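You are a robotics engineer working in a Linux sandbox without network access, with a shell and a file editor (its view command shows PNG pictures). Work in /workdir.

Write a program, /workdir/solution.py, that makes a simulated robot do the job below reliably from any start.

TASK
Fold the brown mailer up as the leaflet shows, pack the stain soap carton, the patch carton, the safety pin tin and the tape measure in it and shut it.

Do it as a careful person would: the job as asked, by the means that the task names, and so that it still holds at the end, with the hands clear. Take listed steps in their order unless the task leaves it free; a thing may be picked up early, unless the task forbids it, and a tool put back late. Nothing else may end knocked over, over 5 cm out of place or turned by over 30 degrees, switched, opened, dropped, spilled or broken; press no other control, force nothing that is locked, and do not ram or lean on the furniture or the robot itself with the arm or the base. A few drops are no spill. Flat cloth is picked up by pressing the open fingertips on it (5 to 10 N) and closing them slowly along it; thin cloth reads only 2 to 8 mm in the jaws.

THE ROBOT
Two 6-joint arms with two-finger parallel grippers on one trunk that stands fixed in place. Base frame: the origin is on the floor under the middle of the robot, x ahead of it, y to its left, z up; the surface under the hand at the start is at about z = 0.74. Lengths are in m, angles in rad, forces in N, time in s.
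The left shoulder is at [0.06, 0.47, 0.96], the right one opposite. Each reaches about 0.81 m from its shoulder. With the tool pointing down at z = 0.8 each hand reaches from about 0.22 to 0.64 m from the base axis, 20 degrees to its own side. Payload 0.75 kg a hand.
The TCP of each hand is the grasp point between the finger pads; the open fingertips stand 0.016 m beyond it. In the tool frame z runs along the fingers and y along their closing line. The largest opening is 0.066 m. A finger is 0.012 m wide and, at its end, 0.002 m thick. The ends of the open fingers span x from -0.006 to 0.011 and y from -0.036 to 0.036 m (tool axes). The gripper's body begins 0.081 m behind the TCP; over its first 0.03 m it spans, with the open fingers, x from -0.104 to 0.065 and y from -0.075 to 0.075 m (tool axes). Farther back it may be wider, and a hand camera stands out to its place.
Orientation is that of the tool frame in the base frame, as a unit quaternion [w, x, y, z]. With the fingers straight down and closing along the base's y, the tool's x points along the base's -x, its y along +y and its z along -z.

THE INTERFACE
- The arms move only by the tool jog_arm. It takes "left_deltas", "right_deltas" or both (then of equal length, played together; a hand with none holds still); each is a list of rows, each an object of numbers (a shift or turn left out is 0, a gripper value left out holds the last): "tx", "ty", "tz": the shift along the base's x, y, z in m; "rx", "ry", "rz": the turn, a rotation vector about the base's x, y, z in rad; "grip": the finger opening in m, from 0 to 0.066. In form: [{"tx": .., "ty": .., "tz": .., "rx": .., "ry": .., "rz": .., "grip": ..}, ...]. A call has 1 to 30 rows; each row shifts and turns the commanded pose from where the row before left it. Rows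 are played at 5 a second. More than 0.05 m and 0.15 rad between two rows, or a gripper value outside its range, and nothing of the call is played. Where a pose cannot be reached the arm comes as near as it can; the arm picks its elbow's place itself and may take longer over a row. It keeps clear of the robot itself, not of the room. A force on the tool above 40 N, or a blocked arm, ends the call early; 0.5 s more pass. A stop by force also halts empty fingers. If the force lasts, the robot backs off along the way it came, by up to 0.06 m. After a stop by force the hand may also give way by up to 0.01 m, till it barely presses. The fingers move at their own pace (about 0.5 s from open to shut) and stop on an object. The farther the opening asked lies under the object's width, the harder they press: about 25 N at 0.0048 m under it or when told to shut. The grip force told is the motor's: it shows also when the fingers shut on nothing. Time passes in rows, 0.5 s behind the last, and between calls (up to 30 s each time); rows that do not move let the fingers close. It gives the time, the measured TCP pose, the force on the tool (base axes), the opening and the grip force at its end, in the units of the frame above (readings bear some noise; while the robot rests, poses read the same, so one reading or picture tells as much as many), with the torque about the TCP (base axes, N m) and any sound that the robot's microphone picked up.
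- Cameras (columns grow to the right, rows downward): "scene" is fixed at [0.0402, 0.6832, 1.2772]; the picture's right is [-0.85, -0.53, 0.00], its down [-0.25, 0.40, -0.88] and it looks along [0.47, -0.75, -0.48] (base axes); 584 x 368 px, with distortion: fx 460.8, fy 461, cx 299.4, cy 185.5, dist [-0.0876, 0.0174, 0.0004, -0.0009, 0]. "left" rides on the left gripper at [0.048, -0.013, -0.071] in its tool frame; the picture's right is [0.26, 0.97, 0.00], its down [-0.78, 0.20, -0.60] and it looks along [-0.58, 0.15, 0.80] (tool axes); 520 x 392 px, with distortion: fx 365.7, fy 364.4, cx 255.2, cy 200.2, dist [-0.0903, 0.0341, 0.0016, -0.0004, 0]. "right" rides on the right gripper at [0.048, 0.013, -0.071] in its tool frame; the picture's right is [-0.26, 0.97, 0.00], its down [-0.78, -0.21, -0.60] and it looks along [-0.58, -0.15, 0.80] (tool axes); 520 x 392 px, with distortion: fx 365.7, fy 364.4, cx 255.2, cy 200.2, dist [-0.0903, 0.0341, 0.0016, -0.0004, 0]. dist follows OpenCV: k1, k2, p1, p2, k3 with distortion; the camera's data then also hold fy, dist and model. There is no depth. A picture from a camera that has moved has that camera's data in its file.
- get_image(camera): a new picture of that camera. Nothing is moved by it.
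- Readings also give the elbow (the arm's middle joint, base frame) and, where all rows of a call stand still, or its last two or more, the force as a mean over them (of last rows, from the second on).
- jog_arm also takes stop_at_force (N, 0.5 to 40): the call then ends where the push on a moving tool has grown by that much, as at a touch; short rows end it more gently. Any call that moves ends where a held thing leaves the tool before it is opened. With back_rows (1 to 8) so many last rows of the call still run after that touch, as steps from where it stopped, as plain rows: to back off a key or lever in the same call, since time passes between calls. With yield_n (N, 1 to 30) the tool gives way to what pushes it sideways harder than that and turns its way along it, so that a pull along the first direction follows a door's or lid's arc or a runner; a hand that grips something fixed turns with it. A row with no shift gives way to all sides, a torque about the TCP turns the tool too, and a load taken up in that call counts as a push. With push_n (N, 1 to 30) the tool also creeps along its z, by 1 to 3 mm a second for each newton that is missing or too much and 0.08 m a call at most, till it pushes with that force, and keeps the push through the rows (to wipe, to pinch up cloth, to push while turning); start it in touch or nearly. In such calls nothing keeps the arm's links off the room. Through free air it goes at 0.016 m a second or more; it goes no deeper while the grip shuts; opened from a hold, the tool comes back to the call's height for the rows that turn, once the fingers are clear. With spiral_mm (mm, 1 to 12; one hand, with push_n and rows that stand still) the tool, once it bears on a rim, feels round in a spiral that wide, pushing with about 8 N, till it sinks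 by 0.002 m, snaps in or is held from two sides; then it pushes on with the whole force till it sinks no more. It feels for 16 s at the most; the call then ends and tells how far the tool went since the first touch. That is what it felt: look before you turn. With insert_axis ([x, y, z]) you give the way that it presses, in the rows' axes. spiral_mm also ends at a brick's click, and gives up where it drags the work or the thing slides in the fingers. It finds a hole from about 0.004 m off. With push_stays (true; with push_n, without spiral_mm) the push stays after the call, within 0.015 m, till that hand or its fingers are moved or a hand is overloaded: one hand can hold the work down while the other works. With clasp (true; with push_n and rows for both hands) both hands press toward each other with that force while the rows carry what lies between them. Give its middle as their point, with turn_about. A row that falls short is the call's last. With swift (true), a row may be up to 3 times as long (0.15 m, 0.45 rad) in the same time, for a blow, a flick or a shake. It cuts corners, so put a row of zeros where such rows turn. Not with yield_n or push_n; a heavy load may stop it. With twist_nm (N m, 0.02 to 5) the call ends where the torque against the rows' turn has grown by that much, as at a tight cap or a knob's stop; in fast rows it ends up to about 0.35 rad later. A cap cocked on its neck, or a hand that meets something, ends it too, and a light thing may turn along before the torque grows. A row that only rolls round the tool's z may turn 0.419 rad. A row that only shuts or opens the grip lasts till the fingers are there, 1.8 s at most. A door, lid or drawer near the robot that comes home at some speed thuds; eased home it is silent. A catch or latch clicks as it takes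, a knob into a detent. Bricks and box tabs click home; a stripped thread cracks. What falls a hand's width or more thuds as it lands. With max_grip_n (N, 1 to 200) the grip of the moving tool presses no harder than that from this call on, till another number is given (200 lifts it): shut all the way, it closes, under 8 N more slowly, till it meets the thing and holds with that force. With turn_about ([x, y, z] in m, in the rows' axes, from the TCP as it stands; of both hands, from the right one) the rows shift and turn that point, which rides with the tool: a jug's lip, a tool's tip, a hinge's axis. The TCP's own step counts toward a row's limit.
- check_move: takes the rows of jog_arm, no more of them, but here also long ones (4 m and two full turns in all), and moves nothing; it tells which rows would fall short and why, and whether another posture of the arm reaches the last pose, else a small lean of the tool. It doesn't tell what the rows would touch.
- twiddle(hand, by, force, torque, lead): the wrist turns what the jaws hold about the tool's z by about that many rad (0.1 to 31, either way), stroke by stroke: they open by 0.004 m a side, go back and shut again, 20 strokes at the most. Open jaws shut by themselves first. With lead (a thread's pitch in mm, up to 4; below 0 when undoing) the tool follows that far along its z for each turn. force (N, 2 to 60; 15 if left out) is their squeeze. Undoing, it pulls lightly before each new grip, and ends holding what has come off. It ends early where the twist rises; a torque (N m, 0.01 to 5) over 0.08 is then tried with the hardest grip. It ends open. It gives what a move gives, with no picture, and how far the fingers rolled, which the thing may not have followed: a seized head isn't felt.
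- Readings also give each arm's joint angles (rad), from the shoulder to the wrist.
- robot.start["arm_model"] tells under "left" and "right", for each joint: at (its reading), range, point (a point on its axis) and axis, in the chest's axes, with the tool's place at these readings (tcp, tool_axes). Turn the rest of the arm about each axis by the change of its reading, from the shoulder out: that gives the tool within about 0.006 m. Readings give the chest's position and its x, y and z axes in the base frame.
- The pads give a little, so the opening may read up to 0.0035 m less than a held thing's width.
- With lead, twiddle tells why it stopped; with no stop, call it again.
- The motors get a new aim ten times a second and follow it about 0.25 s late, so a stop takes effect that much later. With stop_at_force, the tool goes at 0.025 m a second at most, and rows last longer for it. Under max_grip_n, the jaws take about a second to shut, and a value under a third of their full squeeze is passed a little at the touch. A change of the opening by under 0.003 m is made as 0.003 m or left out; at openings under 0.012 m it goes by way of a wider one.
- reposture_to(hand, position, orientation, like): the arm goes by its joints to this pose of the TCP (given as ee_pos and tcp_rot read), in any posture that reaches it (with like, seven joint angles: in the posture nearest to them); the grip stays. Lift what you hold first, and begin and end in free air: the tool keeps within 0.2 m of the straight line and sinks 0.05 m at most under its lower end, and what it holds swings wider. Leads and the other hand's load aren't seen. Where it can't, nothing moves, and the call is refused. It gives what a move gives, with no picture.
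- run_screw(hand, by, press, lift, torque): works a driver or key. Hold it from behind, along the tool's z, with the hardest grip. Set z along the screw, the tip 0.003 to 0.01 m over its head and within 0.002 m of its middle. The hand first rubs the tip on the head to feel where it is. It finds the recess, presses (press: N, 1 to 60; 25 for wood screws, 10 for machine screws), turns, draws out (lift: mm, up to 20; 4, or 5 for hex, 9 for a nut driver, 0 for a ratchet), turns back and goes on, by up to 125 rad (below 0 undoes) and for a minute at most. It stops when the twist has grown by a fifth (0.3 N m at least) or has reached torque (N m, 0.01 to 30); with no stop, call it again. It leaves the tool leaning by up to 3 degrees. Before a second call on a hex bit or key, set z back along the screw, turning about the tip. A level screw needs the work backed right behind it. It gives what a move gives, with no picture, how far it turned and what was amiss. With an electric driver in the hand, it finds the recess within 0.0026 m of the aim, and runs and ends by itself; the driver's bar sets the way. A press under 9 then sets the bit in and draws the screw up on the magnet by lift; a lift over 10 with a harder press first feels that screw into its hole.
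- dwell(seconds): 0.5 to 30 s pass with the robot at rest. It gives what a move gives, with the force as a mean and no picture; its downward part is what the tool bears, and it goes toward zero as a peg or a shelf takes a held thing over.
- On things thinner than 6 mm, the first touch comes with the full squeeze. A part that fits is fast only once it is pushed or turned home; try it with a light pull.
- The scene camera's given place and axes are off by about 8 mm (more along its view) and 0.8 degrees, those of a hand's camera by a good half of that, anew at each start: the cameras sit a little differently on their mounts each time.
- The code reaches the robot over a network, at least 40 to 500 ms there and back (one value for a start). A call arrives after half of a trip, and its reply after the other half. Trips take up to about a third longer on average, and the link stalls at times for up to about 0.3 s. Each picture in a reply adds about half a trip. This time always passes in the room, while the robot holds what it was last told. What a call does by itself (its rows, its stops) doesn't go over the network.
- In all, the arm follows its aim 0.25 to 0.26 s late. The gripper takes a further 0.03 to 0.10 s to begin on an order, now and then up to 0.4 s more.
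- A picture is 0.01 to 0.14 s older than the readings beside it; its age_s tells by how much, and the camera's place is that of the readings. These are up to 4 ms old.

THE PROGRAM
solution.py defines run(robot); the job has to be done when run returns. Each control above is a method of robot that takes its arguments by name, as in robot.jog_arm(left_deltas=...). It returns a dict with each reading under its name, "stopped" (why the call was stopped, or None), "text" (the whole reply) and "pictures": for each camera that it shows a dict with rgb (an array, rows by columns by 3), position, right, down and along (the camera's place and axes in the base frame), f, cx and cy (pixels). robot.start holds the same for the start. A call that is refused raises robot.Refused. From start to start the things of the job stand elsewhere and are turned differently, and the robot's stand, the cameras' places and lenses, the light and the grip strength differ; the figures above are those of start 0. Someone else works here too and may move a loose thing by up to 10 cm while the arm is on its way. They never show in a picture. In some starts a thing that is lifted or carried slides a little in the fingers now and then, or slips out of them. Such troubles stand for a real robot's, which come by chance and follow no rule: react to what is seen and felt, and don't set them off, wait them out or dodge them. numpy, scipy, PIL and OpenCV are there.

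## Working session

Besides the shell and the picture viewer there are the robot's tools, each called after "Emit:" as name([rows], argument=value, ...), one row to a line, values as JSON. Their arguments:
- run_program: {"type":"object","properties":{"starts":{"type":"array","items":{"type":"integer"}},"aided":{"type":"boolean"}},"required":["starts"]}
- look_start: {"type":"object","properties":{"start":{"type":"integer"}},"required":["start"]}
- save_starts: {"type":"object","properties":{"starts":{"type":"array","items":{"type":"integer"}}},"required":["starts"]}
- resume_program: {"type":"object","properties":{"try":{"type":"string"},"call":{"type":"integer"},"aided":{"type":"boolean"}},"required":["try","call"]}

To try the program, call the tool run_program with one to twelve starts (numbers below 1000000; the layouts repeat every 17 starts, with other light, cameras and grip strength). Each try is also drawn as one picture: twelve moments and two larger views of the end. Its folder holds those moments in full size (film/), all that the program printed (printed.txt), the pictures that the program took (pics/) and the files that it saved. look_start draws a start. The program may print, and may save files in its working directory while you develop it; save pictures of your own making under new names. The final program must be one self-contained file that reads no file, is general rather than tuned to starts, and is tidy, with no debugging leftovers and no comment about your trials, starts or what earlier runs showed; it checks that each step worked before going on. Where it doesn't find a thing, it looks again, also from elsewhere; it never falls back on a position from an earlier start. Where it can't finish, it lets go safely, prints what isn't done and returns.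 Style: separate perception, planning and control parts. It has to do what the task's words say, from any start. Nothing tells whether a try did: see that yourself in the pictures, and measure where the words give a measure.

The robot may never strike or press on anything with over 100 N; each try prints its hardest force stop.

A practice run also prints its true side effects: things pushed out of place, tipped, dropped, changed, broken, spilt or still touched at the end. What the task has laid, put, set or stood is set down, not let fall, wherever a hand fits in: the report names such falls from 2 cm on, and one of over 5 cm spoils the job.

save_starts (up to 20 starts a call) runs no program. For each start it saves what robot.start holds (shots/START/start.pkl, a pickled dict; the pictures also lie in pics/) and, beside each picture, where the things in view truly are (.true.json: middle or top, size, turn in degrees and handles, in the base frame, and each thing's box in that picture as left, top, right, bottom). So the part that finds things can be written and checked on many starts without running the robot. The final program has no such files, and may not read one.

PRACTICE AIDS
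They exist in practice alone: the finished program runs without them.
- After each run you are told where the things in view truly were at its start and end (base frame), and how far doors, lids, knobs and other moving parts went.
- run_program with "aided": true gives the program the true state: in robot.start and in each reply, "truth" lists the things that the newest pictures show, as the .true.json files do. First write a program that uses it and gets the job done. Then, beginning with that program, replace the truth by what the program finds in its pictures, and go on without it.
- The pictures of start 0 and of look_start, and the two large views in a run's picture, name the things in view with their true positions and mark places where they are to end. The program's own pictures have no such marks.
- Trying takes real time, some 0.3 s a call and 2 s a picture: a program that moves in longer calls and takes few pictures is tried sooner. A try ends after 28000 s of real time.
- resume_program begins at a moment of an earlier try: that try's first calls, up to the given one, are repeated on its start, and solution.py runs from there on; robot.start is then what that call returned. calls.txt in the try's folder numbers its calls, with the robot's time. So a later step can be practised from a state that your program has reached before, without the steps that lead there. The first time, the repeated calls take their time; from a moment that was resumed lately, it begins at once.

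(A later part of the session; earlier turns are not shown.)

```bash
cd /workdir && cat src/a_geometry.py src/c_control.py
```

```text
"""Folds the brown mailer, packs the four goods into it and shuts it."""
import cv2
import numpy as np
from scipy.spatial.transform import Rotation

# =====================================================================================================
# Geometry: the arms and the mailer. Lengths are in mm, the mailer's angles in degrees.
# =====================================================================================================

DEG = np.pi / 180
TABLE = 740.0
UP = np.array([0.0, 0.0, 1.0])
HANDS = ("left", "right")
SIDE = {"left": 1, "right": -1}
OTHER = {"left": "right", "right": "left"}


def sin(degrees):
    return np.sin(degrees * DEG)


def cos(degrees):
    return np.cos(degrees * DEG)


def unit(vector):
    vector = np.asarray(vector, float)
    return vector / np.linalg.norm(vector)


def cross(a, b):
    return np.array([a[1] * b[2] - a[2] * b[1], a[2] * b[0] - a[0] * b[2], a[0] * b[1] - a[1] * b[0]])


def turn(vector):
    """The rotation matrix of a rotation vector (rad)."""
    return cv2.Rodrigues(np.asarray(vector, float))[0]


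def turn_of(matrix):
    return Rotation.from_matrix(matrix).as_rotvec()


def heading(degrees):
    return np.array([cos(degrees), sin(degrees), 0.0])


def bearing(vector):
    return np.arctan2(vector[1], vector[0]) / DEG


def tool_axes(pointing, closing):
    z = unit(pointing)
    y = unit(closing - np.dot(closing, z) * z)
    return np.c_[cross(y, z), y, z]


class Chain:
    """Kinematics of one arm."""
    UPPER, FORE, HAND = np.array([59.55, 0.0, 300.0]), 300.0, 199.7
    RANGE = np.array([[-3.05, 3.05], [-1.81, 1.22], [0.04, 3.10], [-3.05, 3.05], [-1.83, 2.19], [-3.05, 3.05]])
    FLANGE = np.array([[0.0, 0, 1], [0, 1, 0], [-1, 0, 0]])

    def __init__(self, hand):
        self.sign = -SIDE[hand]
        self.shoulder = np.array([60.0, 470.0 * SIDE[hand], 960.0])

    def links(self, q):
        """The TCP, the tool's axes, and each joint's axis and a point on it."""
        s = self.sign
        waist = turn([0, 0, s * q[0]])
        elbow = self.shoulder + waist @ turn([0, q[1], 0]) @ self.UPPER
        fore = waist @ turn([0, q[1] + q[2] - np.pi / 2, 0])
        wrist = elbow + self.FORE * fore[:, 0]
        rolled = fore @ turn([s * q[3], 0, 0])
        bent = rolled @ turn([0, q[4], 0])
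        axes = np.array([s * UP, waist[:, 1], waist[:, 1], s * fore[:, 0], rolled[:, 1], s * bent[:, 0]])
        points = np.array([self.shoulder, self.shoulder, elbow, wrist, wrist, wrist])
        return wrist + self.HAND * bent[:, 0], bent @ turn([s * q[5], 0, 0]) @ self.FLANGE, axes, points

    def pose(self, q):
        return self.links(q)[:2]

    def joints(self, place, axes):
        """The joint angles for a pose, or None where it is out of reach."""
        wrist = place - self.HAND * axes[:, 2] - self.shoulder
        upper, offset = np.linalg.norm(self.UPPER), np.arctan2(self.UPPER[0], self.UPPER[2])
        bend = (wrist @ wrist - upper ** 2 - self.FORE ** 2) / (2 * upper * self.FORE)
        if abs(bend) > 1:
            return None
        bend, waist = np.arccos(bend), np.arctan2(wrist[1], wrist[0])
        lift = np.arctan2(np.hypot(*wrist[:2]), wrist[2])
        lift -= np.arctan2(self.FORE * np.sin(bend), upper + self.FORE * np.cos(bend))
        m = (turn([0, 0, waist]) @ turn([0, lift + bend - np.pi / 2, 0])).T @ axes @ self.FLANGE.T
        q = np.array([self.sign * waist, lift - offset, bend + offset, self.sign * np.arctan2(m[1, 0], -m[2, 0]),
                      np.arccos(np.clip(m[0, 0], -1, 1)), self.sign * np.arctan2(m[0, 1], m[0, 2])])
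        return q if np.all((q > self.RANGE[:, 0]) & (q < self.RANGE[:, 1])) else None


CARD = 3.0
WALL_U, WALL_HEIGHT = 66.5, 62.8
LID_U, TUCK_U = 129.3, 259.3
EAR_V, OUTER_V, TOP_V, INNER_V, WING_V = 100.0, 103.3, 166.3, 173.1, 92.0


def mailer_panels():
    """name: (parent, a point of the crease, the crease's axis, the outline), all in the flat blank's frame:
    u towards the lid, v to the left, w up. Parents come before their children."""
    def both(half):
        return half + [(u, -v) for u, v in half[::-1]]

    panels = {
        "base": (None, (0, 0), (0, 0), both([(-WALL_U, OUTER_V), (WALL_U, OUTER_V)])),
        "front": ("base", (-WALL_U, 0), (0, 1),
                  both([(-118.3, 0.1), (-121.5, 7.8), (-LID_U, 11), (-LID_U, EAR_V), (-WALL_U, EAR_V)])),
        "back": ("base", (WALL_U, 0), (0, -1), both([(WALL_U, EAR_V), (LID_U, EAR_V)])),
        "lid": ("back", (LID_U, 0), (0, -1), both([(LID_U, WING_V), (TUCK_U, WING_V)])),
        "tuck": ("lid", (TUCK_U, 0), (0, -1),
                 both([(TUCK_U, 87.3), (294.8, 87.3), (304.9, 84.4), (312.6, 76.5), (315.3, 66.5)])),
    }
    ear = [(69, EAR_V), (69, 158), (71, 160.8), (111, 160.8), (124.4, 136.3), (127, EAR_V)]
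    tabs = [(u, v) for a, b in ((-45, -24), (24, 45)) for u, v in ((a, 232.4), (a + 1, 234.2), (b - 1, 234.2), (b, 232.4))]
    flaps = {
        "front ear": ("front", EAR_V, [(-u, v) for u, v in ear[::-1]]),
        "back ear": ("back", EAR_V, ear),
        "outer": ("base", OUTER_V, [(-67, OUTER_V), (-67, TOP_V), (67, TOP_V), (67, OUTER_V)]),
        "top": ("{} outer", TOP_V, [(-63.3, TOP_V), (-63, INNER_V), (63, INNER_V), (63.3, TOP_V)]),
        "inner": ("{} top", INNER_V, [(-63, INNER_V), (-60.3, 232.4), *tabs, (60.3, 232.4), (63, INNER_V)]),
        "wing": ("lid", WING_V, [(131.7, WING_V), (133.1, 102.7), (141.2, 115.5), (150.9, 124.4), (161.2, 132.4),
                                 (186.6, 147), (235.3, 147), (253.7, WING_V)]),
    }
    for side, s in SIDE.items():
        for name, (parent, crease, outline) in flaps.items():
            panels[f"{side} {name}"] = (parent.format(side), (0, s * crease), (s, 0), [(u, s * v) for u, v in outline[::s]])
    return {name: (parent, np.array([*point, CARD / 2]), np.array([*axis, 0.0]), np.array(outline, float))
            for name, (parent, point, axis, outline) in panels.items()}


PANELS = mailer_panels()
CREASES = list(PANELS)[1:]


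class Mailer:
    """Where the mailer is on the table and how far each of its creases is folded."""

    def __init__(self, x, y, yaw, folds=None):
        self.origin, self.yaw = np.array([x, y, TABLE], float), float(yaw)
        self.folds = {name: 0.0 for name in CREASES} | (folds or {})

    def but(self, folds):
        return Mailer(*self.origin[:2], self.yaw, self.folds | folds)

    @property
    def axes(self):
        return turn(UP * self.yaw * DEG)

    def at(self, u, v, w=0.0):
        return self.origin + self.axes @ (u, v, w)

    def along(self, u, v, w=0.0):
        return self.axes @ (u, v, w)

    def local(self, place):
        return (place - self.origin) @ self.axes

    def frames(self):
        """For each panel, the turn and shift that take a point of the flat blank to where it is now."""
        frames = {"base": (self.axes, self.origin)}
        for name in CREASES:
            parent, point, axis, _ = PANELS[name]
            axes, origin = frames[parent]
            folded = axes @ turn(axis * self.folds[name] * DEG)
            frames[name] = (folded, origin + axes @ point - folded @ point)
        return frames

    def on(self, panel, u, v, w=CARD / 2):
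        axes, origin = self.frames()[panel]
        return origin + axes @ (u, v, w)
from a_geometry import *


# =====================================================================================================
# Control: soft, sagging joints are steered by a model of their give and friction.
# =====================================================================================================

class Trouble(Exception):
    """A step could not be done."""


class Aim:
    """A pose for a hand: a point of its fingers (in tool axes) at a place, with the force that it is to exert."""

    def __init__(self, place, axes, tip=(0, 0, 0), grip=None, push=(0, 0, 0), pace=None, twist=None, by_joints=False, leaning=False):
        self.place, self.axes, self.tip = place - axes @ tip, axes, np.asarray(tip, float)
        self.grip, self.push = grip, np.asarray(push, float)
        self.pace, self.twist, self.by_joints, self.leaning = pace, twist, by_joints, leaning

    def drawn_back(self, distance, by_joints=True):
        """The same aim, further back along the fingers."""
        return Aim(self.place - distance * self.axes[:, 2], self.axes, grip=self.grip, by_joints=by_joints)


class Grip:
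    """The hand stands still until its fingers have reached an opening or met something."""

    def __init__(self, opening):
        self.opening = opening


def fingertip(opening=0.0, finger=0):
    """The end of the finger on the tool's +y (1) or -y (-1) side, or the middle between them (0)."""
    return np.array([3.2, finger * opening / 2, 16.0])


class Arm:
    SAG = np.array([0.0027, 0.0027, 0.0033, 0.0135, 0.0072, 0.0135])
    GIVE = np.array([0.009, 0.0042, 0.0048, 0.035, 0.013, 0.035])
    FRICTION = np.array([0.0051, 0.0012, 0.004, 0.0022, 0.002, 0.005])
    FRICTION_PER_LOAD = np.array([0, 0.0015, 0.0008, 0.0015, 0.0015, 0])

    def __init__(self, hand, reply):
        self.hand, self.chain = hand, Chain(hand)
        self.errors = np.zeros(18)
        self.read(reply)
        self.anchor()

    def read(self, reply):
        w, x, y, z = reply[self.hand + "_tcp_rot"]
        self.q = np.array(reply[self.hand + "_joint angles"])[[0, 1, 3, 4, 5, 6]]
        solved = self.chain.joints(1000 * np.array(reply[self.hand + "_ee_pos"]), Rotation.from_quat([x, y, z, w]).as_matrix())
        if solved is not None and np.abs(solved - self.q).max() < 0.01:
            self.q = (self.q + solved) / 2
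        self.force = np.array(reply.get(self.hand + "_mean force", reply[self.hand + "_wrist_force"]))
        self.moment = np.array(reply[self.hand + "_moment"])
        self.opening, self.squeeze = 1000 * reply[self.hand + "_opening"], reply[self.hand + "_grasp_force"]

    def anchor(self):
        """Starts afresh from the measured pose, as the robot does after a stop."""
        self.slip, self.goal, self.push, self.settled = np.zeros(6), self.q.copy(), np.zeros(3), 0
        self.command = self.chain.pose(self.servo(self.q))

    def load(self, q):
        """The joint torques (N m) from the arm's weight."""
        _, tool, axes, points = self.chain.links(q)
        shoulder, elbow, wrist = points[0], points[2], points[3]
        masses = ((0.79, shoulder + 0.69 * (elbow - shoulder), 2), (0.32, elbow + 0.35 * (wrist - elbow), 3),
                  (0.41, elbow + 0.84 * (wrist - elbow), 4), (0.12, wrist + 46 * tool[:, 2], 5),
                  (0.6, wrist + 110 * tool[:, 2] - 15 * tool[:, 0], 6))
        moments = np.zeros((6, 3))
        for mass, centre, joints in masses:
            moments[:joints, :2] += 9.81 * mass * (centre - points[:joints])[:, 1::-1] * (-1, 1)
        return (moments * axes).sum(1) / 1000

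    def servo(self, q, push=np.zeros(3), tip=np.zeros(3)):
        """The joint angles to ask for, so that the arm stands at q and pushes with a point of its fingers."""
        place, tool, axes, points = self.chain.links(q)
        load, effort = self.load(q), (np.cross(place + tool @ tip - points, push) * axes).sum(1) / 1000
        friction = self.slip * (self.FRICTION + self.FRICTION_PER_LOAD * np.abs(load - effort))
        return q - self.SAG * load + self.GIVE * effort + friction

    def pose(self, q=None, errors=None):
        """The true pose of the TCP. errors: joint offsets, shift and turn of the arm's foot, and the joints' flex."""
        q, errors = self.q if q is None else q, self.errors if errors is None else errors
        place, axes = self.chain.pose(q + errors[:6] + errors[12:18] * self.load(q))
        foot = turn(errors[9:12])
        return self.chain.shoulder + errors[6:9] + foot @ (place - self.chain.shoulder), foot @ axes

    def where(self, tip):
        place, axes = self.pose()
        return place + axes @ tip

    def readings_for(self, place, axes):
        foot = turn(self.errors[9:12])
        q = self.chain.joints(self.chain.shoulder + (place - self.errors[6:9] - self.chain.shoulder) @ foot, foot.T @ axes)
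        if q is None:
            raise Trouble(f"the {self.hand} hand cannot reach {np.round(place)}")
        q = q - self.errors[:6]
        return q - self.errors[12:18] * self.load(q)

    def rows(self, aims, pace, twist):
        """The rows of jog_arm that lead through the aims, at pace mm and twist rad a row at most."""
        rows = []
        for aim in aims:
            if isinstance(aim, Grip):
                rows += self.rows_to(*self.command, aim.opening)
                continue
            first, last, push = self.goal, self.readings_for(aim.place, aim.axes), self.push
            place, axes = self.pose(first)
            shift, swing = aim.place - place, turn_of(aim.axes @ axes.T)
            count = max(np.linalg.norm(shift) / (aim.pace or pace), np.linalg.norm(swing) / (aim.twist or twist),
                        np.linalg.norm(aim.push - push) / 6, aim.by_joints * np.abs(last - first).max() / twist, 1)
            count = int(np.ceil(count - 0.02))
            for share in np.arange(1, count + 1) / count:
                if aim.by_joints:
                    q = first + share * (last - first)
                else:
                    q = self.readings_for(place + share * shift, turn(share * swing) @ axes)
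                if not aim.leaning:
                    self.slip = np.clip(self.slip + (q - self.goal) / 0.002, -1, 1)
                self.goal, self.push = q, push + share * (aim.push - push)
                rows += self.rows_to(*self.chain.pose(self.servo(q, self.push, aim.tip)), aim.grip)
        return rows

    def rows_to(self, place, axes, grip):
        step = np.r_[(place - self.command[0]) / 1000, turn_of(axes @ self.command[1].T)]
        count = int(max(np.linalg.norm(step[:3]) / 0.0495, np.linalg.norm(step[3:]) / 0.149)) + 1
        row = dict(zip(("tx", "ty", "tz", "rx", "ry", "rz"), (step / count).round(8).tolist()))
        if grip is not None:
            row["grip"] = float(grip) / 1000
        self.command = place, axes
        return [row] * count

    def settle(self):
        """In free air the readings tell where the robot's commanded pose really is."""
        self.settled += 1
        gain = max(1 / self.settled, 0.3)
        (place, axes), (seen_place, seen_axes) = self.command, self.chain.pose(self.servo(self.q))
        self.command = place + gain * (seen_place - place), axes @ turn(gain * turn_of(axes.T @ seen_axes))


class Hands:
    def __init__(self, robot):
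        self.robot = robot
        self.arms = {hand: Arm(hand, robot.start) for hand in HANDS}

    def __getitem__(self, hand):
        return self.arms[hand]

    def move(self, aims, pace=45, twist=0.14, wait=0.0, free=(), **options):
        """Leads each hand in aims through its list. free names the hands that end in free air."""
        rows = {hand: self.arms[hand].rows(way, pace, twist) for hand, way in aims.items()}
        length = max(map(len, rows.values())) + round(5 * wait)
        rows = {hand: some + [{"tx": 0.0}] * (length - len(some)) for hand, some in rows.items()}
        heard = ""
        for first in range(0, length, 30):
            reply = self.robot.jog_arm(**{hand + "_deltas": some[first:first + 30] for hand, some in rows.items()}, **options)
            heard += reply["text"]
            for arm in self.arms.values():
                arm.read(reply)
            if reply["stopped"]:
                for arm in self.arms.values():
                    arm.anchor()
                raise Trouble(reply["stopped"])
        for hand in free:
            self.arms[hand].settle()
        return heard
```

```bash
cd /workdir && cat src/d_skills.py src/e_steps.py
```

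```text
from c_control import *

OPEN = 66.0


class Skills:
    """Moves of the hands that are told in the mailer's frame."""

    def __init__(self, robot):
        self.robot, self.hands = robot, Hands(robot)
        self.mailer, self.holds = None, {}

    def move(self, aims, **options):
        return self.hands.move(aims, **options)

    def tool(self, lean, toward, closing=None):
        """Tool axes that point down, leaning toward a heading in the mailer's frame."""
        yaw = self.mailer.yaw
        closing = toward + 90 if closing is None else closing
        return tool_axes(sin(lean) * heading(yaw + toward) - cos(lean) * UP, heading(yaw + closing))

    def lean_to_reach(self, hand, place, toward, least):
        """The smallest lean with which the arm is not stretched out at the place."""
        for lean in range(least, 60):
            wrist = place - 216 * self.tool(lean, toward)[:, 2]
            if np.linalg.norm(wrist - self.hands[hand].chain.shoulder) < 578:
                break
        return lean

    def rise(self, hand, height, grip=None):
        """The aim straight above the hand, with its fingertips at a height over the table."""
        place, axes = self.hands[hand].pose(self.hands[hand].goal)
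        place = place + axes @ fingertip()
        return Aim(np.r_[place[:2], max(place[2], TABLE + height)], axes, fingertip(), grip)

    def over(self, hand, u, v, w):
        return Aim(self.mailer.at(u, v, w), self.tool(0, 0), fingertip(), by_joints=True)

    def park(self, hand):
        s = SIDE[hand]
        return Aim(self.mailer.at(-20, 400 * s, 170), self.tool(0, -40 * s), fingertip(), by_joints=True)

    # ----- holding the mailer down

    def hold_way(self, hand, u, v, toward, lean=0, opening=50, over=60, drag=(0, 0, 0)):
        """The way to a spot just over the place where two fingertips are to hold the mailer down."""
        place = self.mailer.at(u, v, CARD)
        axes = self.tool(max(self.lean_to_reach(hand, spot, toward, lean) for spot in (place, place + drag)), toward)
        self.holds[hand] = place, axes
        return [Aim(place - over / -axes[2, 2] * axes[:, 2], axes, fingertip(), opening, by_joints=True),
                Aim(place + 14 * UP, axes, fingertip(), pace=30)]

    def pressing(self, hand, force=15, push=np.zeros(3), pace=8):
        place, axes = self.holds[hand]
        return Aim(place, axes, fingertip(), push=push - force * UP, pace=pace)

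    def press_way(self, hand, force=18):
        return [self.pressing(hand, 0), self.pressing(hand, force)]

    def unhold_way(self, hand, height=60):
        place, axes = self.holds.pop(hand)
        return [Aim(place + 10 * UP, axes, fingertip(), pace=10), Aim(place - height / -axes[2, 2] * axes[:, 2], axes, fingertip())]

    def drag(self, x, y, yaw, force=10):
        """Slides the mailer to a new place under the holding hands."""
        start, self.mailer, ways = self.mailer, Mailer(x, y, yaw, self.mailer.folds), {}
        for hand, (place, axes) in self.holds.items():
            self.holds[hand] = self.mailer.at(*start.local(place)), self.mailer.axes @ start.axes.T @ axes
        longest = max(np.linalg.norm(self.holds[hand][0] - self.hands[hand].where(fingertip())) for hand in self.holds)
        for hand in self.holds:
            shift = self.holds[hand][0] - self.hands[hand].where(fingertip())
            pull = 0.55 * force * shift / max(np.linalg.norm(shift), 5)
            ways[hand] = [self.pressing(hand, force, pull, max(15 * np.linalg.norm(shift) / longest, 0.1)), self.pressing(hand, force)]
        self.move(ways)

    # ----- getting a flat flap off the table

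    def pry(self, hand, panel, edge, outward, depth, finger, angle=45, gap=7, force=14, squeeze=8):
        """One fingertip (the heel) presses at a flat flap's crease, the other (the toe) squeezes its edge, and
        the hand tilts. The crease keeps the flap off the table afterwards."""
        arm, out = self.hands[hand], heading(self.mailer.yaw + outward)
        span = min(depth + 1, OPEN - gap)
        wide, heel = span + gap, self.mailer.on(panel, *edge, CARD) - span * out

        def axes(tilt):
            return turn(cross(out, UP) * tilt * DEG) @ tool_axes(-UP, finger * out)

        def aim(tilt, opening, grip=None, up=0, force=0, **how):
            return Aim(heel + up * UP, axes(tilt), fingertip(opening, -finger), grip, -force * UP, **how)

        self.move({hand: [aim(1, wide, wide, 75, by_joints=True), aim(1, wide, up=10, pace=30), aim(1, wide, pace=6),
                          aim(1, wide, force=force)]}, max_grip_n=squeeze)
        heel = arm.where(fingertip(wide, -finger))
        self.move({hand: [Aim(heel + wide * out - CARD * UP, axes(-6), fingertip(wide, finger), push=-force * UP, twist=0.06, leaning=True)]})
        step = heel[2] - arm.where(fingertip(wide, finger))[2]
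        level = 0.4 - step / wide / DEG
        print(f"   heel {heel[2] - TABLE:.1f} step {step:.1f}")
        self.move({hand: [aim(level, wide, force=force, twist=0.04, leaning=True), aim(level, wide, force=force, leaning=True),
                          aim(level, span - 3, span - 16, force=force, leaning=True)]}, wait=0.8)
        caught = arm.opening
        print("   tips", self.mailer.local(arm.where(fingertip(caught, -finger))), self.mailer.local(arm.where(fingertip(caught, finger))))
        heel = arm.where(fingertip(caught, -finger))
        self.move({hand: [aim(2, caught, force=force, twist=0.04, leaning=True), aim(angle, caught, force=force, twist=0.11)]}, wait=0.2)
        held = arm.opening > caught - 3.5
        self.move({hand: [aim(0.6 * angle, caught, force=3), aim(0.6 * angle, wide, wide, 1), Grip(wide),
                          aim(0.6 * angle, wide, up=8), aim(0.6 * angle, wide, up=60)]}, free=[hand])
        self.mailer.folds[panel] = 0.55 * (angle - 9.5) * held
        return held
from d_skills import *


class Job(Skills):
    lane = -200

    def wing_pinch(self, back, wing, away=0, grip=None, tilt=0, lid=None, **how):
        """The right hand's aim with the right wing between its fingers, for given folds of the back wall and
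        the wing, and with the base tilted about the front crease."""
        state = self.mailer.but({"back": back, "lid": min(back, 8) if lid is None else lid, "right wing": wing})
        axes, pivot, swing = state.frames()["right wing"][0], state.at(-WALL_U, 0), turn(state.along(0, -tilt * DEG))
        place = pivot + swing @ (state.on("right wing", 210, -129 - away) - pivot)
        return Aim(place, swing @ tool_axes(axes[:, 1], -axes[:, 2]), fingertip(), grip, **how)

    def raise_lid(self):
        self.pry("right", "right wing", (210, -147), -90, 55, -1)
        self.look()
        self.move({"left": self.hold_way("left", -10, 60, -70) + self.press_way("left"),
                   "right": [self.rise("right", 110), self.wing_pinch(0, 42, 45, 56, by_joints=True), self.wing_pinch(0, 42, 16)]}, free=["right"])
        self.move({"right": [self.wing_pinch(0, 42, pace=10), Grip(0)]}, max_grip_n=200)
        self.move({"right": [self.wing_pinch(*folds) for folds in ((10, 36), (25, 28), (40, 20), (60, 10), (82, 0))]}, pace=30, wait=1)
        self.move({"right": [self.wing_pinch(62, 5), self.wing_pinch(40, 10, lid=3)]}, pace=30)
        self.move({"left": self.unhold_way("left")}, free=["left"])
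        self.mailer = Mailer(388, self.lane, 0, self.mailer.folds | {"back": 40, "lid": 3, "right wing": 10})
        self.move({"right": [self.wing_pinch(40, 10, lid=3)]}, pace=20)
        self.look()

    def crease_front_wall(self):
        self.move({"left": self.hold_way("left", -105, 40, -90, opening=20) + self.press_way("left")})
        self.move({"right": [self.wing_pinch(42, 10 - tilt / 5, tilt=tilt, lid=5) for tilt in (10, 20, 30, 40, 52)]}, pace=30, wait=1)
        self.move({"right": [self.wing_pinch(40, 10 - tilt / 5, tilt=tilt, lid=3) for tilt in (40, 26)]}, pace=30)
        self.move({"left": self.unhold_way("left", 90)}, free=["left"])
        self.move({"right": [self.wing_pinch(38, 10 - tilt / 5, tilt=tilt, lid=2) for tilt in (13, 0)]}, pace=30)
        self.mailer.folds["front"] = 20
        self.look()

    def overfold_back_wall(self):
        self.move({"left": self.hold_way("left", 0, 158, -90, 38, OPEN, 90) + self.press_way("left")})
        self.move({"right": [self.wing_pinch(back, 10 - (back - 40) / 4.5) for back in np.linspace(50, 150, 8)]}, pace=30)
        self.move({"right": []}, wait=4)
        self.look()
        self.move({"right": [self.wing_pinch(back, -8, lid=(back - 90) / 8) for back in (135, 120, 105, 90)]
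                   + [Grip(40), self.wing_pinch(90, -8, 60, lid=0)]}, pace=30, free=["right"])
        self.mailer.folds.update({"back": 87, "lid": 0, "right wing": 0})
        self.look()

    def pry_side_walls(self):
        self.move({"left": self.unhold_way("left", 80) + [self.park("left")], "right": [self.over("right", -35, -200, 100)]}, free=HANDS)
        self.pry("right", "right inner", (-36, -234.2), -90, 61, -1)
        self.move({"right": [self.over("right", -45, -100, 100), self.over("right", -45, 100, 100)]})
        self.pry("right", "left inner", (-36, 234.2), 90, 61, 1)
        self.look()

    def overfold_front_wall(self):
        def aim(fold, reach, lean, opening, forward=0, up=0, **how):
            axes = self.tool(lean, 0, 0)
            edge = self.mailer.but({"front": fold}).on("front", -WALL_U - reach, -28, 0)
            return Aim(edge + self.mailer.along(forward, 0, up), axes, fingertip(opening, -1), opening, **how)

        def on_edge(fold, forward, **how):
            return aim(fold, WALL_HEIGHT, 10, 58, forward + 2.5, -15, **how)
        start = self.mailer.folds["front"]
        self.move({"right": [self.over("right", -60, -28, 90), aim(start, WALL_HEIGHT, 10, 58, -10, 50, by_joints=True), on_edge(start, -9)]}, free=["right"])
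        self.move({"left": self.hold_way("left", 37, 80, -66, 34, 26, 70) + self.press_way("left")})
        push = self.mailer.along(3, 0, 0)
        self.move({"right": [on_edge(fold, 1, pace=10, push=push) for fold in (start, 35, 50)] + [on_edge(70, 1, push=push)]
                   + [aim(fold, 50, 10, opening, push=push) for fold, opening in ((90, 58), (110, 58), (142, 40))]}, pace=16, wait=2)
        self.look()
        self.move({"right": [aim(120, 56, 10, 40), aim(100, 62, 10, 40, up=10), aim(90, 62, 10, 40, -10, 35)]}, pace=20, free=["right"])
        self.mailer.folds["front"] = 76
        self.look()

    def fold_ears(self, hand):
        s = SIDE[hand]
        self.move({hand: [Aim(self.mailer.at(-30, s * 230, 110), self.tool(40, -s * 90), fingertip(), by_joints=True)]})
        for wall, end in (("back", 1), ("front", -1)):
            ear = f"{hand} {wall} ear"

            def aim(fold, off=0, up=0, force=0, reach=42, **how):
                axes, origin = self.mailer.but({ear: fold}).frames()[ear]
                place = origin + axes @ (end * (WALL_U + 36), s * (EAR_V + reach), -2 - off)
                slew = np.interp(fold, (0, 100, 160), (-6, -6, 16))
                return Aim(place + up * UP, self.tool(55, -s * (90 - end * slew)), fingertip(), 0, force * axes[:, 2], **how)
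            self.move({hand: [aim(0, 18).drawn_back(90), aim(0, 18)]}, free=[hand])
            self.move({hand: [aim(fold, force=1.5) for fold in (0, 20, 40, 60, 75)]}, pace=15)
            self.look()
            self.move({hand: [aim(fold, force=1.5) for fold in (90, 110, 125, 140, 155)]}, pace=15, wait=0.6)
            self.move({hand: [aim(125, 4), aim(95, 8), aim(90, 30, 20), aim(90, 75, 70)]}, pace=30, free=[hand])
            self.mailer.folds[ear] = 82
            self.look()

    def square_walls(self):
        """The left fingers lie across the top edges of the left ears, press and close, which draws both walls upright."""
        def aim(opening, w, force=0, **how):
            return Aim(self.mailer.at(0, EAR_V - 16, w), self.tool(68, -90), (8, 0, 16), opening, -force * UP, **how)
        self.move({"left": [aim(OPEN, 85).drawn_back(70), aim(OPEN, 85), aim(OPEN, 74, pace=15)]}, free=["left"])
        self.move({"left": [aim(OPEN, 64, 0, pace=6), aim(OPEN, 63, 5)]}, max_grip_n=200)
        self.move({"left": [aim(opening, np.interp(opening, (4, 30, OPEN), (46, 54, 63)), 7) for opening in np.linspace(60, 4, 9)] + [aim(4, 46, 12)]})
        self.holds["left"] = self.mailer.at(0, EAR_V - 16, 46), self.tool(68, -90)
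        self.mailer.folds.update(front=90, back=90)
        self.look()

    def roll_side_wall(self, hand):
        s, u = SIDE[hand], -32

        def aim(inward, w, lean, opening=0, grip=None, **how):
            """The inner finger's tip, inward of the side wall's crease."""
            axes = turn(self.mailer.along(0, -11 * DEG)) @ self.tool(lean, -s * 90, 90)
            return Aim(self.mailer.at(u, s * (OUTER_V - inward), w), axes, fingertip(opening, -s), opening if grip is None else grip, **how)

        def under_edge(fold, lean, short=0, **how):
            edge = self.mailer.local(self.mailer.but({f"{hand} outer": fold}).on(f"{hand} inner", u, s * 234.2, 0))
            slope = 112 - lean
            return aim(OUTER_V - s * edge[1] + 16 * cos(slope) + 2 * cos(lean) - short, edge[2] - 16 * sin(slope), lean, **how)

        def on_inner(top, inner, reach, lean, spread, force=0):
            swing = top + inner
            inward = 6.8 * sin(top) + reach * sin(swing) - 2 * cos(swing)
            w = 64.5 + 6.8 * cos(top) + reach * cos(swing) + 2 * sin(swing)
            return aim(inward, w, lean, min((inward + 2 + spread) / cos(lean), OPEN), push=self.mailer.along(0, -s * force * cos(swing), -force * sin(swing)))

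        self.move({hand: [under_edge(0, 46, 10).drawn_back(70), under_edge(0, 46, 10)]}, free=[hand])
        self.move({hand: [under_edge(0, 46, -2, pace=8)] + [under_edge(fold, 46, -2) for fold in (10, 22, 35, 50)]
                   + [aim(-30, 88, 46), aim(-10, 86, 45), on_inner(0, 25, 14, 44, 16, 1.5)]}, pace=20, max_grip_n=200)
        self.look()
        self.rig.mark("upright")
        self.move({hand: [on_inner(12, 27, 14, 42, 12, 4), on_inner(25, 28, 14, 39, 10, 4), on_inner(45, 30, 14, 35, 8, 4)]})
        self.look()
        self.move({hand: [on_inner(65, 32, 14, 28, 5, 4), on_inner(88, 35, 15, 20, 3, 4)]})
        self.look()
        self.move({hand: [on_inner(88, 50, 25, 14, 2, 3), on_inner(88, 62, 36, 7, 2, 3), on_inner(88, 72, 46, 2, 2, 2)]}, pace=10)
        self.look()
        self.rig.mark("straddle")
        self.move({hand: [aim(14, 16, 0, 16), aim(8.3, 16, 0, 10, 0), Grip(0)]}, pace=5)
        self.look()
        self.move({hand: [aim(8.3, 12, 0, 10, 0, push=-15 * UP)]}, pace=5)
        self.look()
        self.move({hand: [aim(8.3, 14, 0, 10, 0), aim(20, 14, 0, 34), Grip(34)]})
        self.look()
```

```bash
cd /workdir && cat dev/rig.py dev/dry.py dev/view.py
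```

```text
import sys; sys.path[:0]=['/workdir/src','/workdir/dev']
from view import *
import copy,traceback
def errors0(start=0):
    X=pickle.load(open(f'/workdir/dev/X_{start}.pkl','rb'))
    return {h:np.r_[x['off'],x['bt']*1e3,x['br'],x['flex']] for h,x in X.items()}
class Dry:
    def __init__(s): s.start=pickle.load(open('/workdir/shots/0/start.pkl','rb')); s.time=0
    def jog_arm(s,**k):
        s.time+=0.9+0.2*max(len(v) for n,v in k.items() if 'deltas' in n); r={'text':'','stopped':None,'time':s.time}
        for h,a in s.job.hands.arms.items():
            p,R=a.chain.pose(a.goal); q=a.goal; x,y,z,w=Rotation.from_matrix(R).as_quat(); g=[w_['grip'] for w_ in k.get(h+'_deltas',[]) if 'grip' in w_]
            r.update({h+'_ee_pos':p/1e3,h+'_tcp_rot':[w,x,y,z],h+'_joint angles':[q[0],q[1],0,*q[2:]],h+'_wrist_force':-a.push,h+'_opening':g[-1] if g else a.opening/1e3,h+'_grasp_force':0,h+'_moment':[0,0,0]})
        return r
    def get_image(s,camera): return {}
TRACE={h:[] for h in HANDS}
_rows_to=Arm.rows_to
def rows_to(a,place,axes,grip):
    r=_rows_to(a,place,axes,grip)
    if grip is not None: a.asked=grip
    TRACE[a.hand]+=[(*a.pose(a.goal),max(getattr(a,'asked',66),3))]*len(r); return r
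Arm.rows_to=rows_to
def swept(m,job,k,transit):
    n=max(len(v) for q,v in k.items() if 'deltas' in q); worst={}; T={}
    for h in HANDS: T[h]=TRACE[h][:n]; del TRACE[h][:n]
    for i in range(n):
        poses={h:T[h][min(i,len(T[h])-1)] if T[h] else (*job.hands[h].pose(),job.hands[h].opening) for h in HANDS}
        for c,d in clearance(m,poses,4).items():
            if ('fing' in c and d>-3 and c.split('~')[1] not in('beam','hand')) or (not transit and 'fing' in c and c.split('~')[1] not in('beam','hand')): continue
            if c not in worst or d<worst[c][0]: worst[c]=(d,i)
    return ' '.join(f'{c}:{d:.0f}@{i}' for c,(d,i) in worst.items())
class Rig:
    """logging proxy for the robot"""
    def __init__(s,robot):
        s.robot=robot; s.start=robot.start; s.Refused=getattr(robot,'Refused',Exception); s.log=[{}]; s.true=None; s.marks={}; s.dry=isinstance(robot,Dry); s.shown=None; s.quiet=False; s.pending=None; s.time=0; s.items={}
    def bind(s,job,run=None,mark=None,start=0):
        s.job=job; s.robot.job=job if s.dry else None
        if start is not None:
            for h,e in errors0(start).items(): job.hands[h].errors=e
        if run:
            s.log=load(run); s.marks=s.log[0]['marks']; n,state,s.true=s.marks[mark]; s.log=s.log[:n+1]
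            for k,v in copy.deepcopy(state).items():
                if k=='arms':
                    for h,a in v.items(): job.hands[h].__dict__.update(a)
                elif k=='eyes': job.eyes.__dict__.update(v)
                else: setattr(job,k,v)
            s.shown=s.true
        s.take(s.start)
    def take(s,r):
        if 'truth' in r:
            s.true=true_mailer(r['truth'],s.true)
            for t in r['truth']:
                if 'mailer' not in t['name']: s.items[t['name']]=t
    def mark(s,name):
        s.flush(); j=s.job; state={k:v for k,v in j.__dict__.items() if k not in('hands','robot','eyes','rig') and not callable(v)}; state['arms']={h:a.__dict__ for h,a in j.hands.arms.items()}
        if hasattr(j,'eyes'): state['eyes']={k:v for k,v in j.eyes.__dict__.items() if k not in('hands','robot') and not callable(v)}
        s.marks[name]=(len(s.log)-1,copy.deepcopy(state),s.true); print(f'== {name}: call {len(s.log)-1} t={s.time:.0f}',mstr(s.true) if s.true else '')
    def flush(s):
        if s.pending is None: return
        r,k,goals,where=s.pending; s.pending=None; m=s.job.mailer if s.dry or s.true is None else s.true; e=s.log[-1]; out=[]
        for h,a in s.job.hands.arms.items(): a.read(r)
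        e.update(mailer=copy.deepcopy(m),poses={h:(*a.pose(),a.opening) for h,a in s.job.hands.arms.items()},time=r['time'],text=r['text'],cmd={h:(a.command,a.goal.copy(),a.q.copy()) for h,a in s.job.hands.arms.items()},items=dict(s.items))
        if m is None: return
        for h,a in s.job.hands.arms.items():
            if h+'_deltas' in k or (h in s.job.holds and np.linalg.norm(a.pose()[0]-a.pose(goals[h])[0])>5):
                p,R=a.pose(); g=a.pose(goals[h])[0]; f=lambda v:','.join('%.0f'%x for x in v)
                out.append(f'{h[0].upper()} {f(m.local(p+R@fingertip()))}'+('' if s.dry else f' e{f((p-g)@m.axes)} F{f(a.force@m.axes)}')+f' o{a.opening:.0f}'+(f' g{a.squeeze:.0f}' if 1<a.squeeze<20 else ''))
        snd=[l for l in r['text'].split('\n') if 'sound' in l or 'click' in l]
        if not s.quiet or r['stopped']: print(len(s.log)-1,where,' | '.join(out),'|',mstr(m,old=s.shown),s.sweep,*snd,(r['stopped'] or '')[:90]); s.shown=copy.deepcopy(m)
    clear=False
    def jog_arm(s,**k):
        s.sweep=swept(s.job.mailer,s.job,k,True) if s.dry else ''
        s.flush(); r=s.last=s.robot.jog_arm(**k); s.log.append({}); s.take(r); s.time=r["time"]
        fr=[f.name for f in traceback.extract_stack() if f.name not in('move','jog_arm')][-1]
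        s.pending=(r,k,{h:a.goal.copy() for h,a in s.job.hands.arms.items()},fr[:10]); s.flush(); return r
    def get_image(s,camera):
        r=s.robot.get_image(camera=camera); s.take(r); s.log.append(dict(s.log[-1],picture=r.get('pictures',{}).get(camera),camera=camera,q={h:a.q.copy() for h,a in s.job.hands.arms.items()},belief=copy.deepcopy(getattr(s.job,'mailer',None)))); return r
    def save(s):
        s.flush(); s.log[0]={'marks':s.marks}; pickle.dump(s.log,open('/tmp/dry.pkl' if s.dry else 'log.pkl','wb'))
def aided(robot,Job,script,run=None,mark=None,clear=False):
    rig=Rig(robot); job=Job(rig); rig.clear=clear or rig.dry
    if rig.dry and not run: rig.true=Mailer(346.2,-150.9,-13.88)
    rig.bind(job,run,mark); job.rig=rig
    if not run: job.mailer=copy.deepcopy(rig.true)
    def look(*a,**k):
        if not rig.dry:
            for c in a or ('scene',): rig.get_image(c)
            job.mailer=copy.deepcopy(rig.true)
    job.look=look
    try: script(job,rig)
    except Exception: print(traceback.format_exc()[-900:])
    finally: rig.save()
import sys; sys.path[:0]=['/workdir','/workdir/dev']
from rig import *
import solution
solution.run(Dry())
if len(sys.argv)>1:
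    L=pickle.load(open('/tmp/dry.pkl','rb')); views=eval(sys.argv[2]) if len(sys.argv)>2 else((200,30),(-80,10))
    sheet([(f'{i}',L[i]['mailer'],L[i]['poses']) for i in map(int,sys.argv[1].split(','))],views,cols=4,size=(380,320),scale=0.7)
import sys; sys.path[:0]=['/workdir/src','/workdir/dev']
from c_control import *
from scipy.spatial import ConvexHull
from scipy.optimize import least_squares
import pickle,glob,functools
np.set_printoptions(precision=1,suppress=True,linewidth=160)
NAMES={'front wall':'front','back wall':'back','lid':'lid','tuck flap':'tuck'}
for s_ in HANDS:
    for a_,b_ in(('front ear','front ear'),('back ear','back ear'),('outer wall','outer'),('wall top','top'),('inner wall','inner'),('lid wing','wing')): NAMES[f'{s_} {a_}']=f'{s_} {b_}'
def short(n): return n[0].upper() if ' ' not in n else ''.join(w[0] for w in n.split())
CEN={n:np.r_[(p[3].min(0)+p[3].max(0))/2,1.5] for n,p in PANELS.items()}
def true_mailer(truth,old=None):
    folds=dict(old.folds) if old else {}; piv={}; x0=None; tilt=0
    for t in truth:
        if t['name']=='brown mailer': x0=np.array([t['centre'][0]*1e3,t['centre'][1]*1e3,t['yaw']+90]); tilt=t['tilt']
        elif t['name'][13:] in NAMES: n=NAMES[t['name'][13:]]; folds[n]=t['now']; piv[n]=(np.array(t['pivot'])*1e3,np.array(t['axis']),np.array(t['centre'])*1e3)
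    wt=1
    if x0 is None:
        if not old: return None
        x0=np.r_[old.origin[:2],old.yaw]; wt=0.02
    miss=set()
    for n in piv:
        p=PANELS[n][0]
        while p!='base':
            if p not in piv: miss.add(p)
            p=PANELS[p][0]
    miss=sorted(miss); f0=np.array([folds.get(n,0) for n in miss])
    def make(x): return Mailer(*x[:3],folds|dict(zip(miss,x[3:])))
    def fun(x):
        F=make(x).frames(); r=list((x[:3]-x0)*wt)+list((x[3:]-f0)*0.04)
        for n,(p,a,c) in piv.items():
            R,o=F[n]; d=p-o-R@PANELS[n][1]; ax=R@PANELS[n][2]
            r+=list(d-ax*(d@ax))+list(np.cross(ax,a)*50)+list(0.7*(c-o-R@CEN[n]))
        return np.array(r)
    m=make(least_squares(fun,np.r_[x0,f0],max_nfev=10).x); m.tilt=tilt; m.listed=set(piv)|set(miss); return m
def mstr(m,keys=None,old=None):
    s=''
    if old is None or np.abs(m.origin-old.origin).max()>0.9 or abs(m.yaw-old.yaw)>0.4: s='@%.0f,%.0f,%.1f '%(*m.origin[:2],m.yaw)
    if getattr(m,'tilt',0): s+=f'tilt{m.tilt} '
    return s+' '.join(f'{short(k)}={v:.0f}' for k,v in m.folds.items() if abs(v-(old.folds[k] if old else 0))>0.9)
def bx(x,y,z): return np.array([(a,b,c) for a in x for b in y for c in z],float)
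@functools.lru_cache(200)
def parts(op):
    h=op/2; out={}
    for s in(-1,1): out['fing%+d'%s]=np.array([(x,s*(h+y),z) for z,xs,ys in((16,(-1.7,8),(0,2)),(-50,(-26,23),(5,29)),(-75,(-17,17),(4,31))) for x in xs for y in ys])
    out['rail']=bx((-17,17),(-75,75),(-78,-100)); out['body']=bx((-35,25),(-37,37),(-81,-155))
    out['d405']=bx((-104,-58),(-22,22),(-85,-130)); out['mount']=bx((-60,-30),(-22,22),(-110,-145))
    out['cam']=bx((17,62),(-22,22),(-66,-86)); out['wrist']=bx((-25,25),(-30,30),(-155,-230))
    return {k:(v,ConvexHull(v).equations) for k,v in out.items()}
def poly_samples(P,step=5):
    e=[a+(b-a)*t for a,b in zip(P,np.roll(P,-1,0)) for t in np.linspace(0,1,max(2,int(np.linalg.norm(b-a)/2.5)))]
    g=np.stack(np.meshgrid(np.arange(P[:,0].min(),P[:,0].max(),step),np.arange(P[:,1].min(),P[:,1].max(),step)),-1).reshape(-1,2)
    g=[p for p in g if cv2.pointPolygonTest(P.astype('f4'),tuple(map(float,p)),False)>0]
    return np.c_[np.array(e+g),np.full(len(e)+len(g),1.5)]
SAMP={n:poly_samples(p[3]) for n,p in PANELS.items()}
BEAM=np.array([(x,y,z) for x,z in [(180,z) for z in range(790,834,6)]+[(x,833) for x in range(60,180,10)] for y in range(-600,600,6)],float)
def hullpts(V):
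    H=ConvexHull(V); return np.array([V[a]+(V[b]-V[a])*t for s in H.simplices for a,b in zip(s,np.roll(s,1)) for t in np.linspace(0,1,6)])
@functools.lru_cache(200)
def gpts(op): return np.vstack([hullpts(v) for v,_ in parts(op).values()])
def clearance(m,poses,lim=6):
    F=m.frames(); W={short(n) if n!='base' else 'base':SAMP[n]@F[n][0].T+F[n][1] for n in PANELS}; out={}
    for h,(p,R,op) in poses.items():
        T=dict(W,beam=BEAM); op=round(op)
        if h=='left' and 'right' in poses: p2,R2,o2=poses['right']; T['hand']=gpts(round(o2))@R2.T+p2
        for k,(V,E) in parts(op).items():
            z=(V@R.T+p)[:,2].min()-TABLE
            if z<lim and 'fing' not in k: out[f'{h[0]}.{k}~table']=z
        for n,P in T.items():
            Q=(P-p)@R; Q=Q[np.linalg.norm(Q-[0,0,-100],axis=1)<190]
            if len(Q):
                for k,(V,E) in parts(op).items():
                    d=(Q@E[:,:3].T+E[:,3]).max(1).min()-(1.5 if n in W else 0)
                    if d<(lim if n in W else 3*lim): out[f'{h[0]}.{k}~{n}']=d
    return out
def cstr(c): return ' '.join(f'{k}:{v:.0f}' for k,v in c.items())
def draw(m,poses,az,el,size=(440,380),scale=0.85,centre=None,items=()):
    fw=-np.array([cos(el)*cos(az),cos(el)*sin(az),sin(el)]); rt=unit(np.cross(fw,UP)) if el<89 else np.array([-sin(az),cos(az),0]); dn=np.cross(fw,rt); A=np.array([rt,dn,fw])
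    c=m.at(0,0,70) if centre is None else centre; im=np.full((size[1],size[0],3),235,'u1'); zb=np.full(im.shape[:2],1e9,'f4'); yy,xx=np.mgrid[:size[1],:size[0]]
    def face(P,col,edge=True):
        q=(P-c)@A.T*scale+[size[0]/2,size[1]/2,0]; n=np.cross(q,np.roll(q,-1,0)).sum(0)
        if abs(n[2])<1e-3: return
        mk=np.zeros(im.shape[:2],'u1'); pts=np.round(q[:,:2]*8).astype('i4'); cv2.fillPoly(mk,[pts],1,shift=3)
        if edge: cv2.polylines(mk,[pts],True,2,1,shift=3)
        i=np.nonzero(mk); z=np.clip(q[0,2]-(n[0]*(i[1]-q[0,0])+n[1]*(i[0]-q[0,1]))/n[2],q[:,2].min(),q[:,2].max()); k=z<zb[i]+0.3; i=(i[0][k],i[1][k]); zb[i]=z[k]
        sh=0.55+0.45*abs(unit(n)@unit([0.3,0.6,0.7])); im[i]=np.where((mk[i]==2)[:,None],np.array(col)*0.35,np.array(col)*sh)
    def solid(V,col):
        H=ConvexHull(V)
        for s in H.simplices: face(V[s],col,False)
    solid(bx((100,180),(-600,600),(790,833)),(150,150,150))
    for n,(R,o) in m.frames().items():
        for w,col in((0,(200,140,70)),(3,(240,200,130))): face(np.c_[PANELS[n][3],np.full(len(PANELS[n][3]),w)]@R.T+o,col)
    for V in items: solid(V,(90,200,90))
    for h,(p,R,op) in poses.items():
        for k,(V,E) in parts(round(op)).items(): solid(V@R.T+p,(np.array((90,120,230) if h=='left' else (230,90,90))*(1 if 'fing' in k else 0.8)))
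    return im
def sheet(states,views=((180+20,25),(-90,8)),cols=4,out='/tmp/m.png',**k):
    T=[]
    for lab,m,poses in states:
        for az,el in views:
            im=draw(m,poses,az,el,**k); cv2.putText(im,lab[:60],(4,14),0,0.42,(0,0,0),1); T.append(im)
    T+=[T[0]*0]*(-len(T)%cols); cv2.imwrite(out,np.vstack([np.hstack(T[i:i+cols]) for i in range(0,len(T),cols)])[...,::-1])
def load(run): return pickle.load(open(glob.glob(f'/workdir/runs/{int(run):03d}_*')[0]+'/log.pkl','rb'))
if __name__=='__main__':
    L=load(sys.argv[1]); calls=[int(a) for a in sys.argv[2].split(',')]; views=eval(sys.argv[3]) if len(sys.argv)>3 else((200,25),(-90,8))
    st=[(f'{i} '+mstr(L[i]['mailer']).split(' ',1)[1],L[i]['mailer'],L[i]['poses']) for i in calls]
    for i in calls: print(i,cstr(clearance(L[i]['mailer'],L[i]['poses'])))
    sheet(st,views,cols=3 if len(views) in(1,3) else 4,size=(400,340),scale=float(sys.argv[4]) if len(sys.argv)>4 else 0.8)
```

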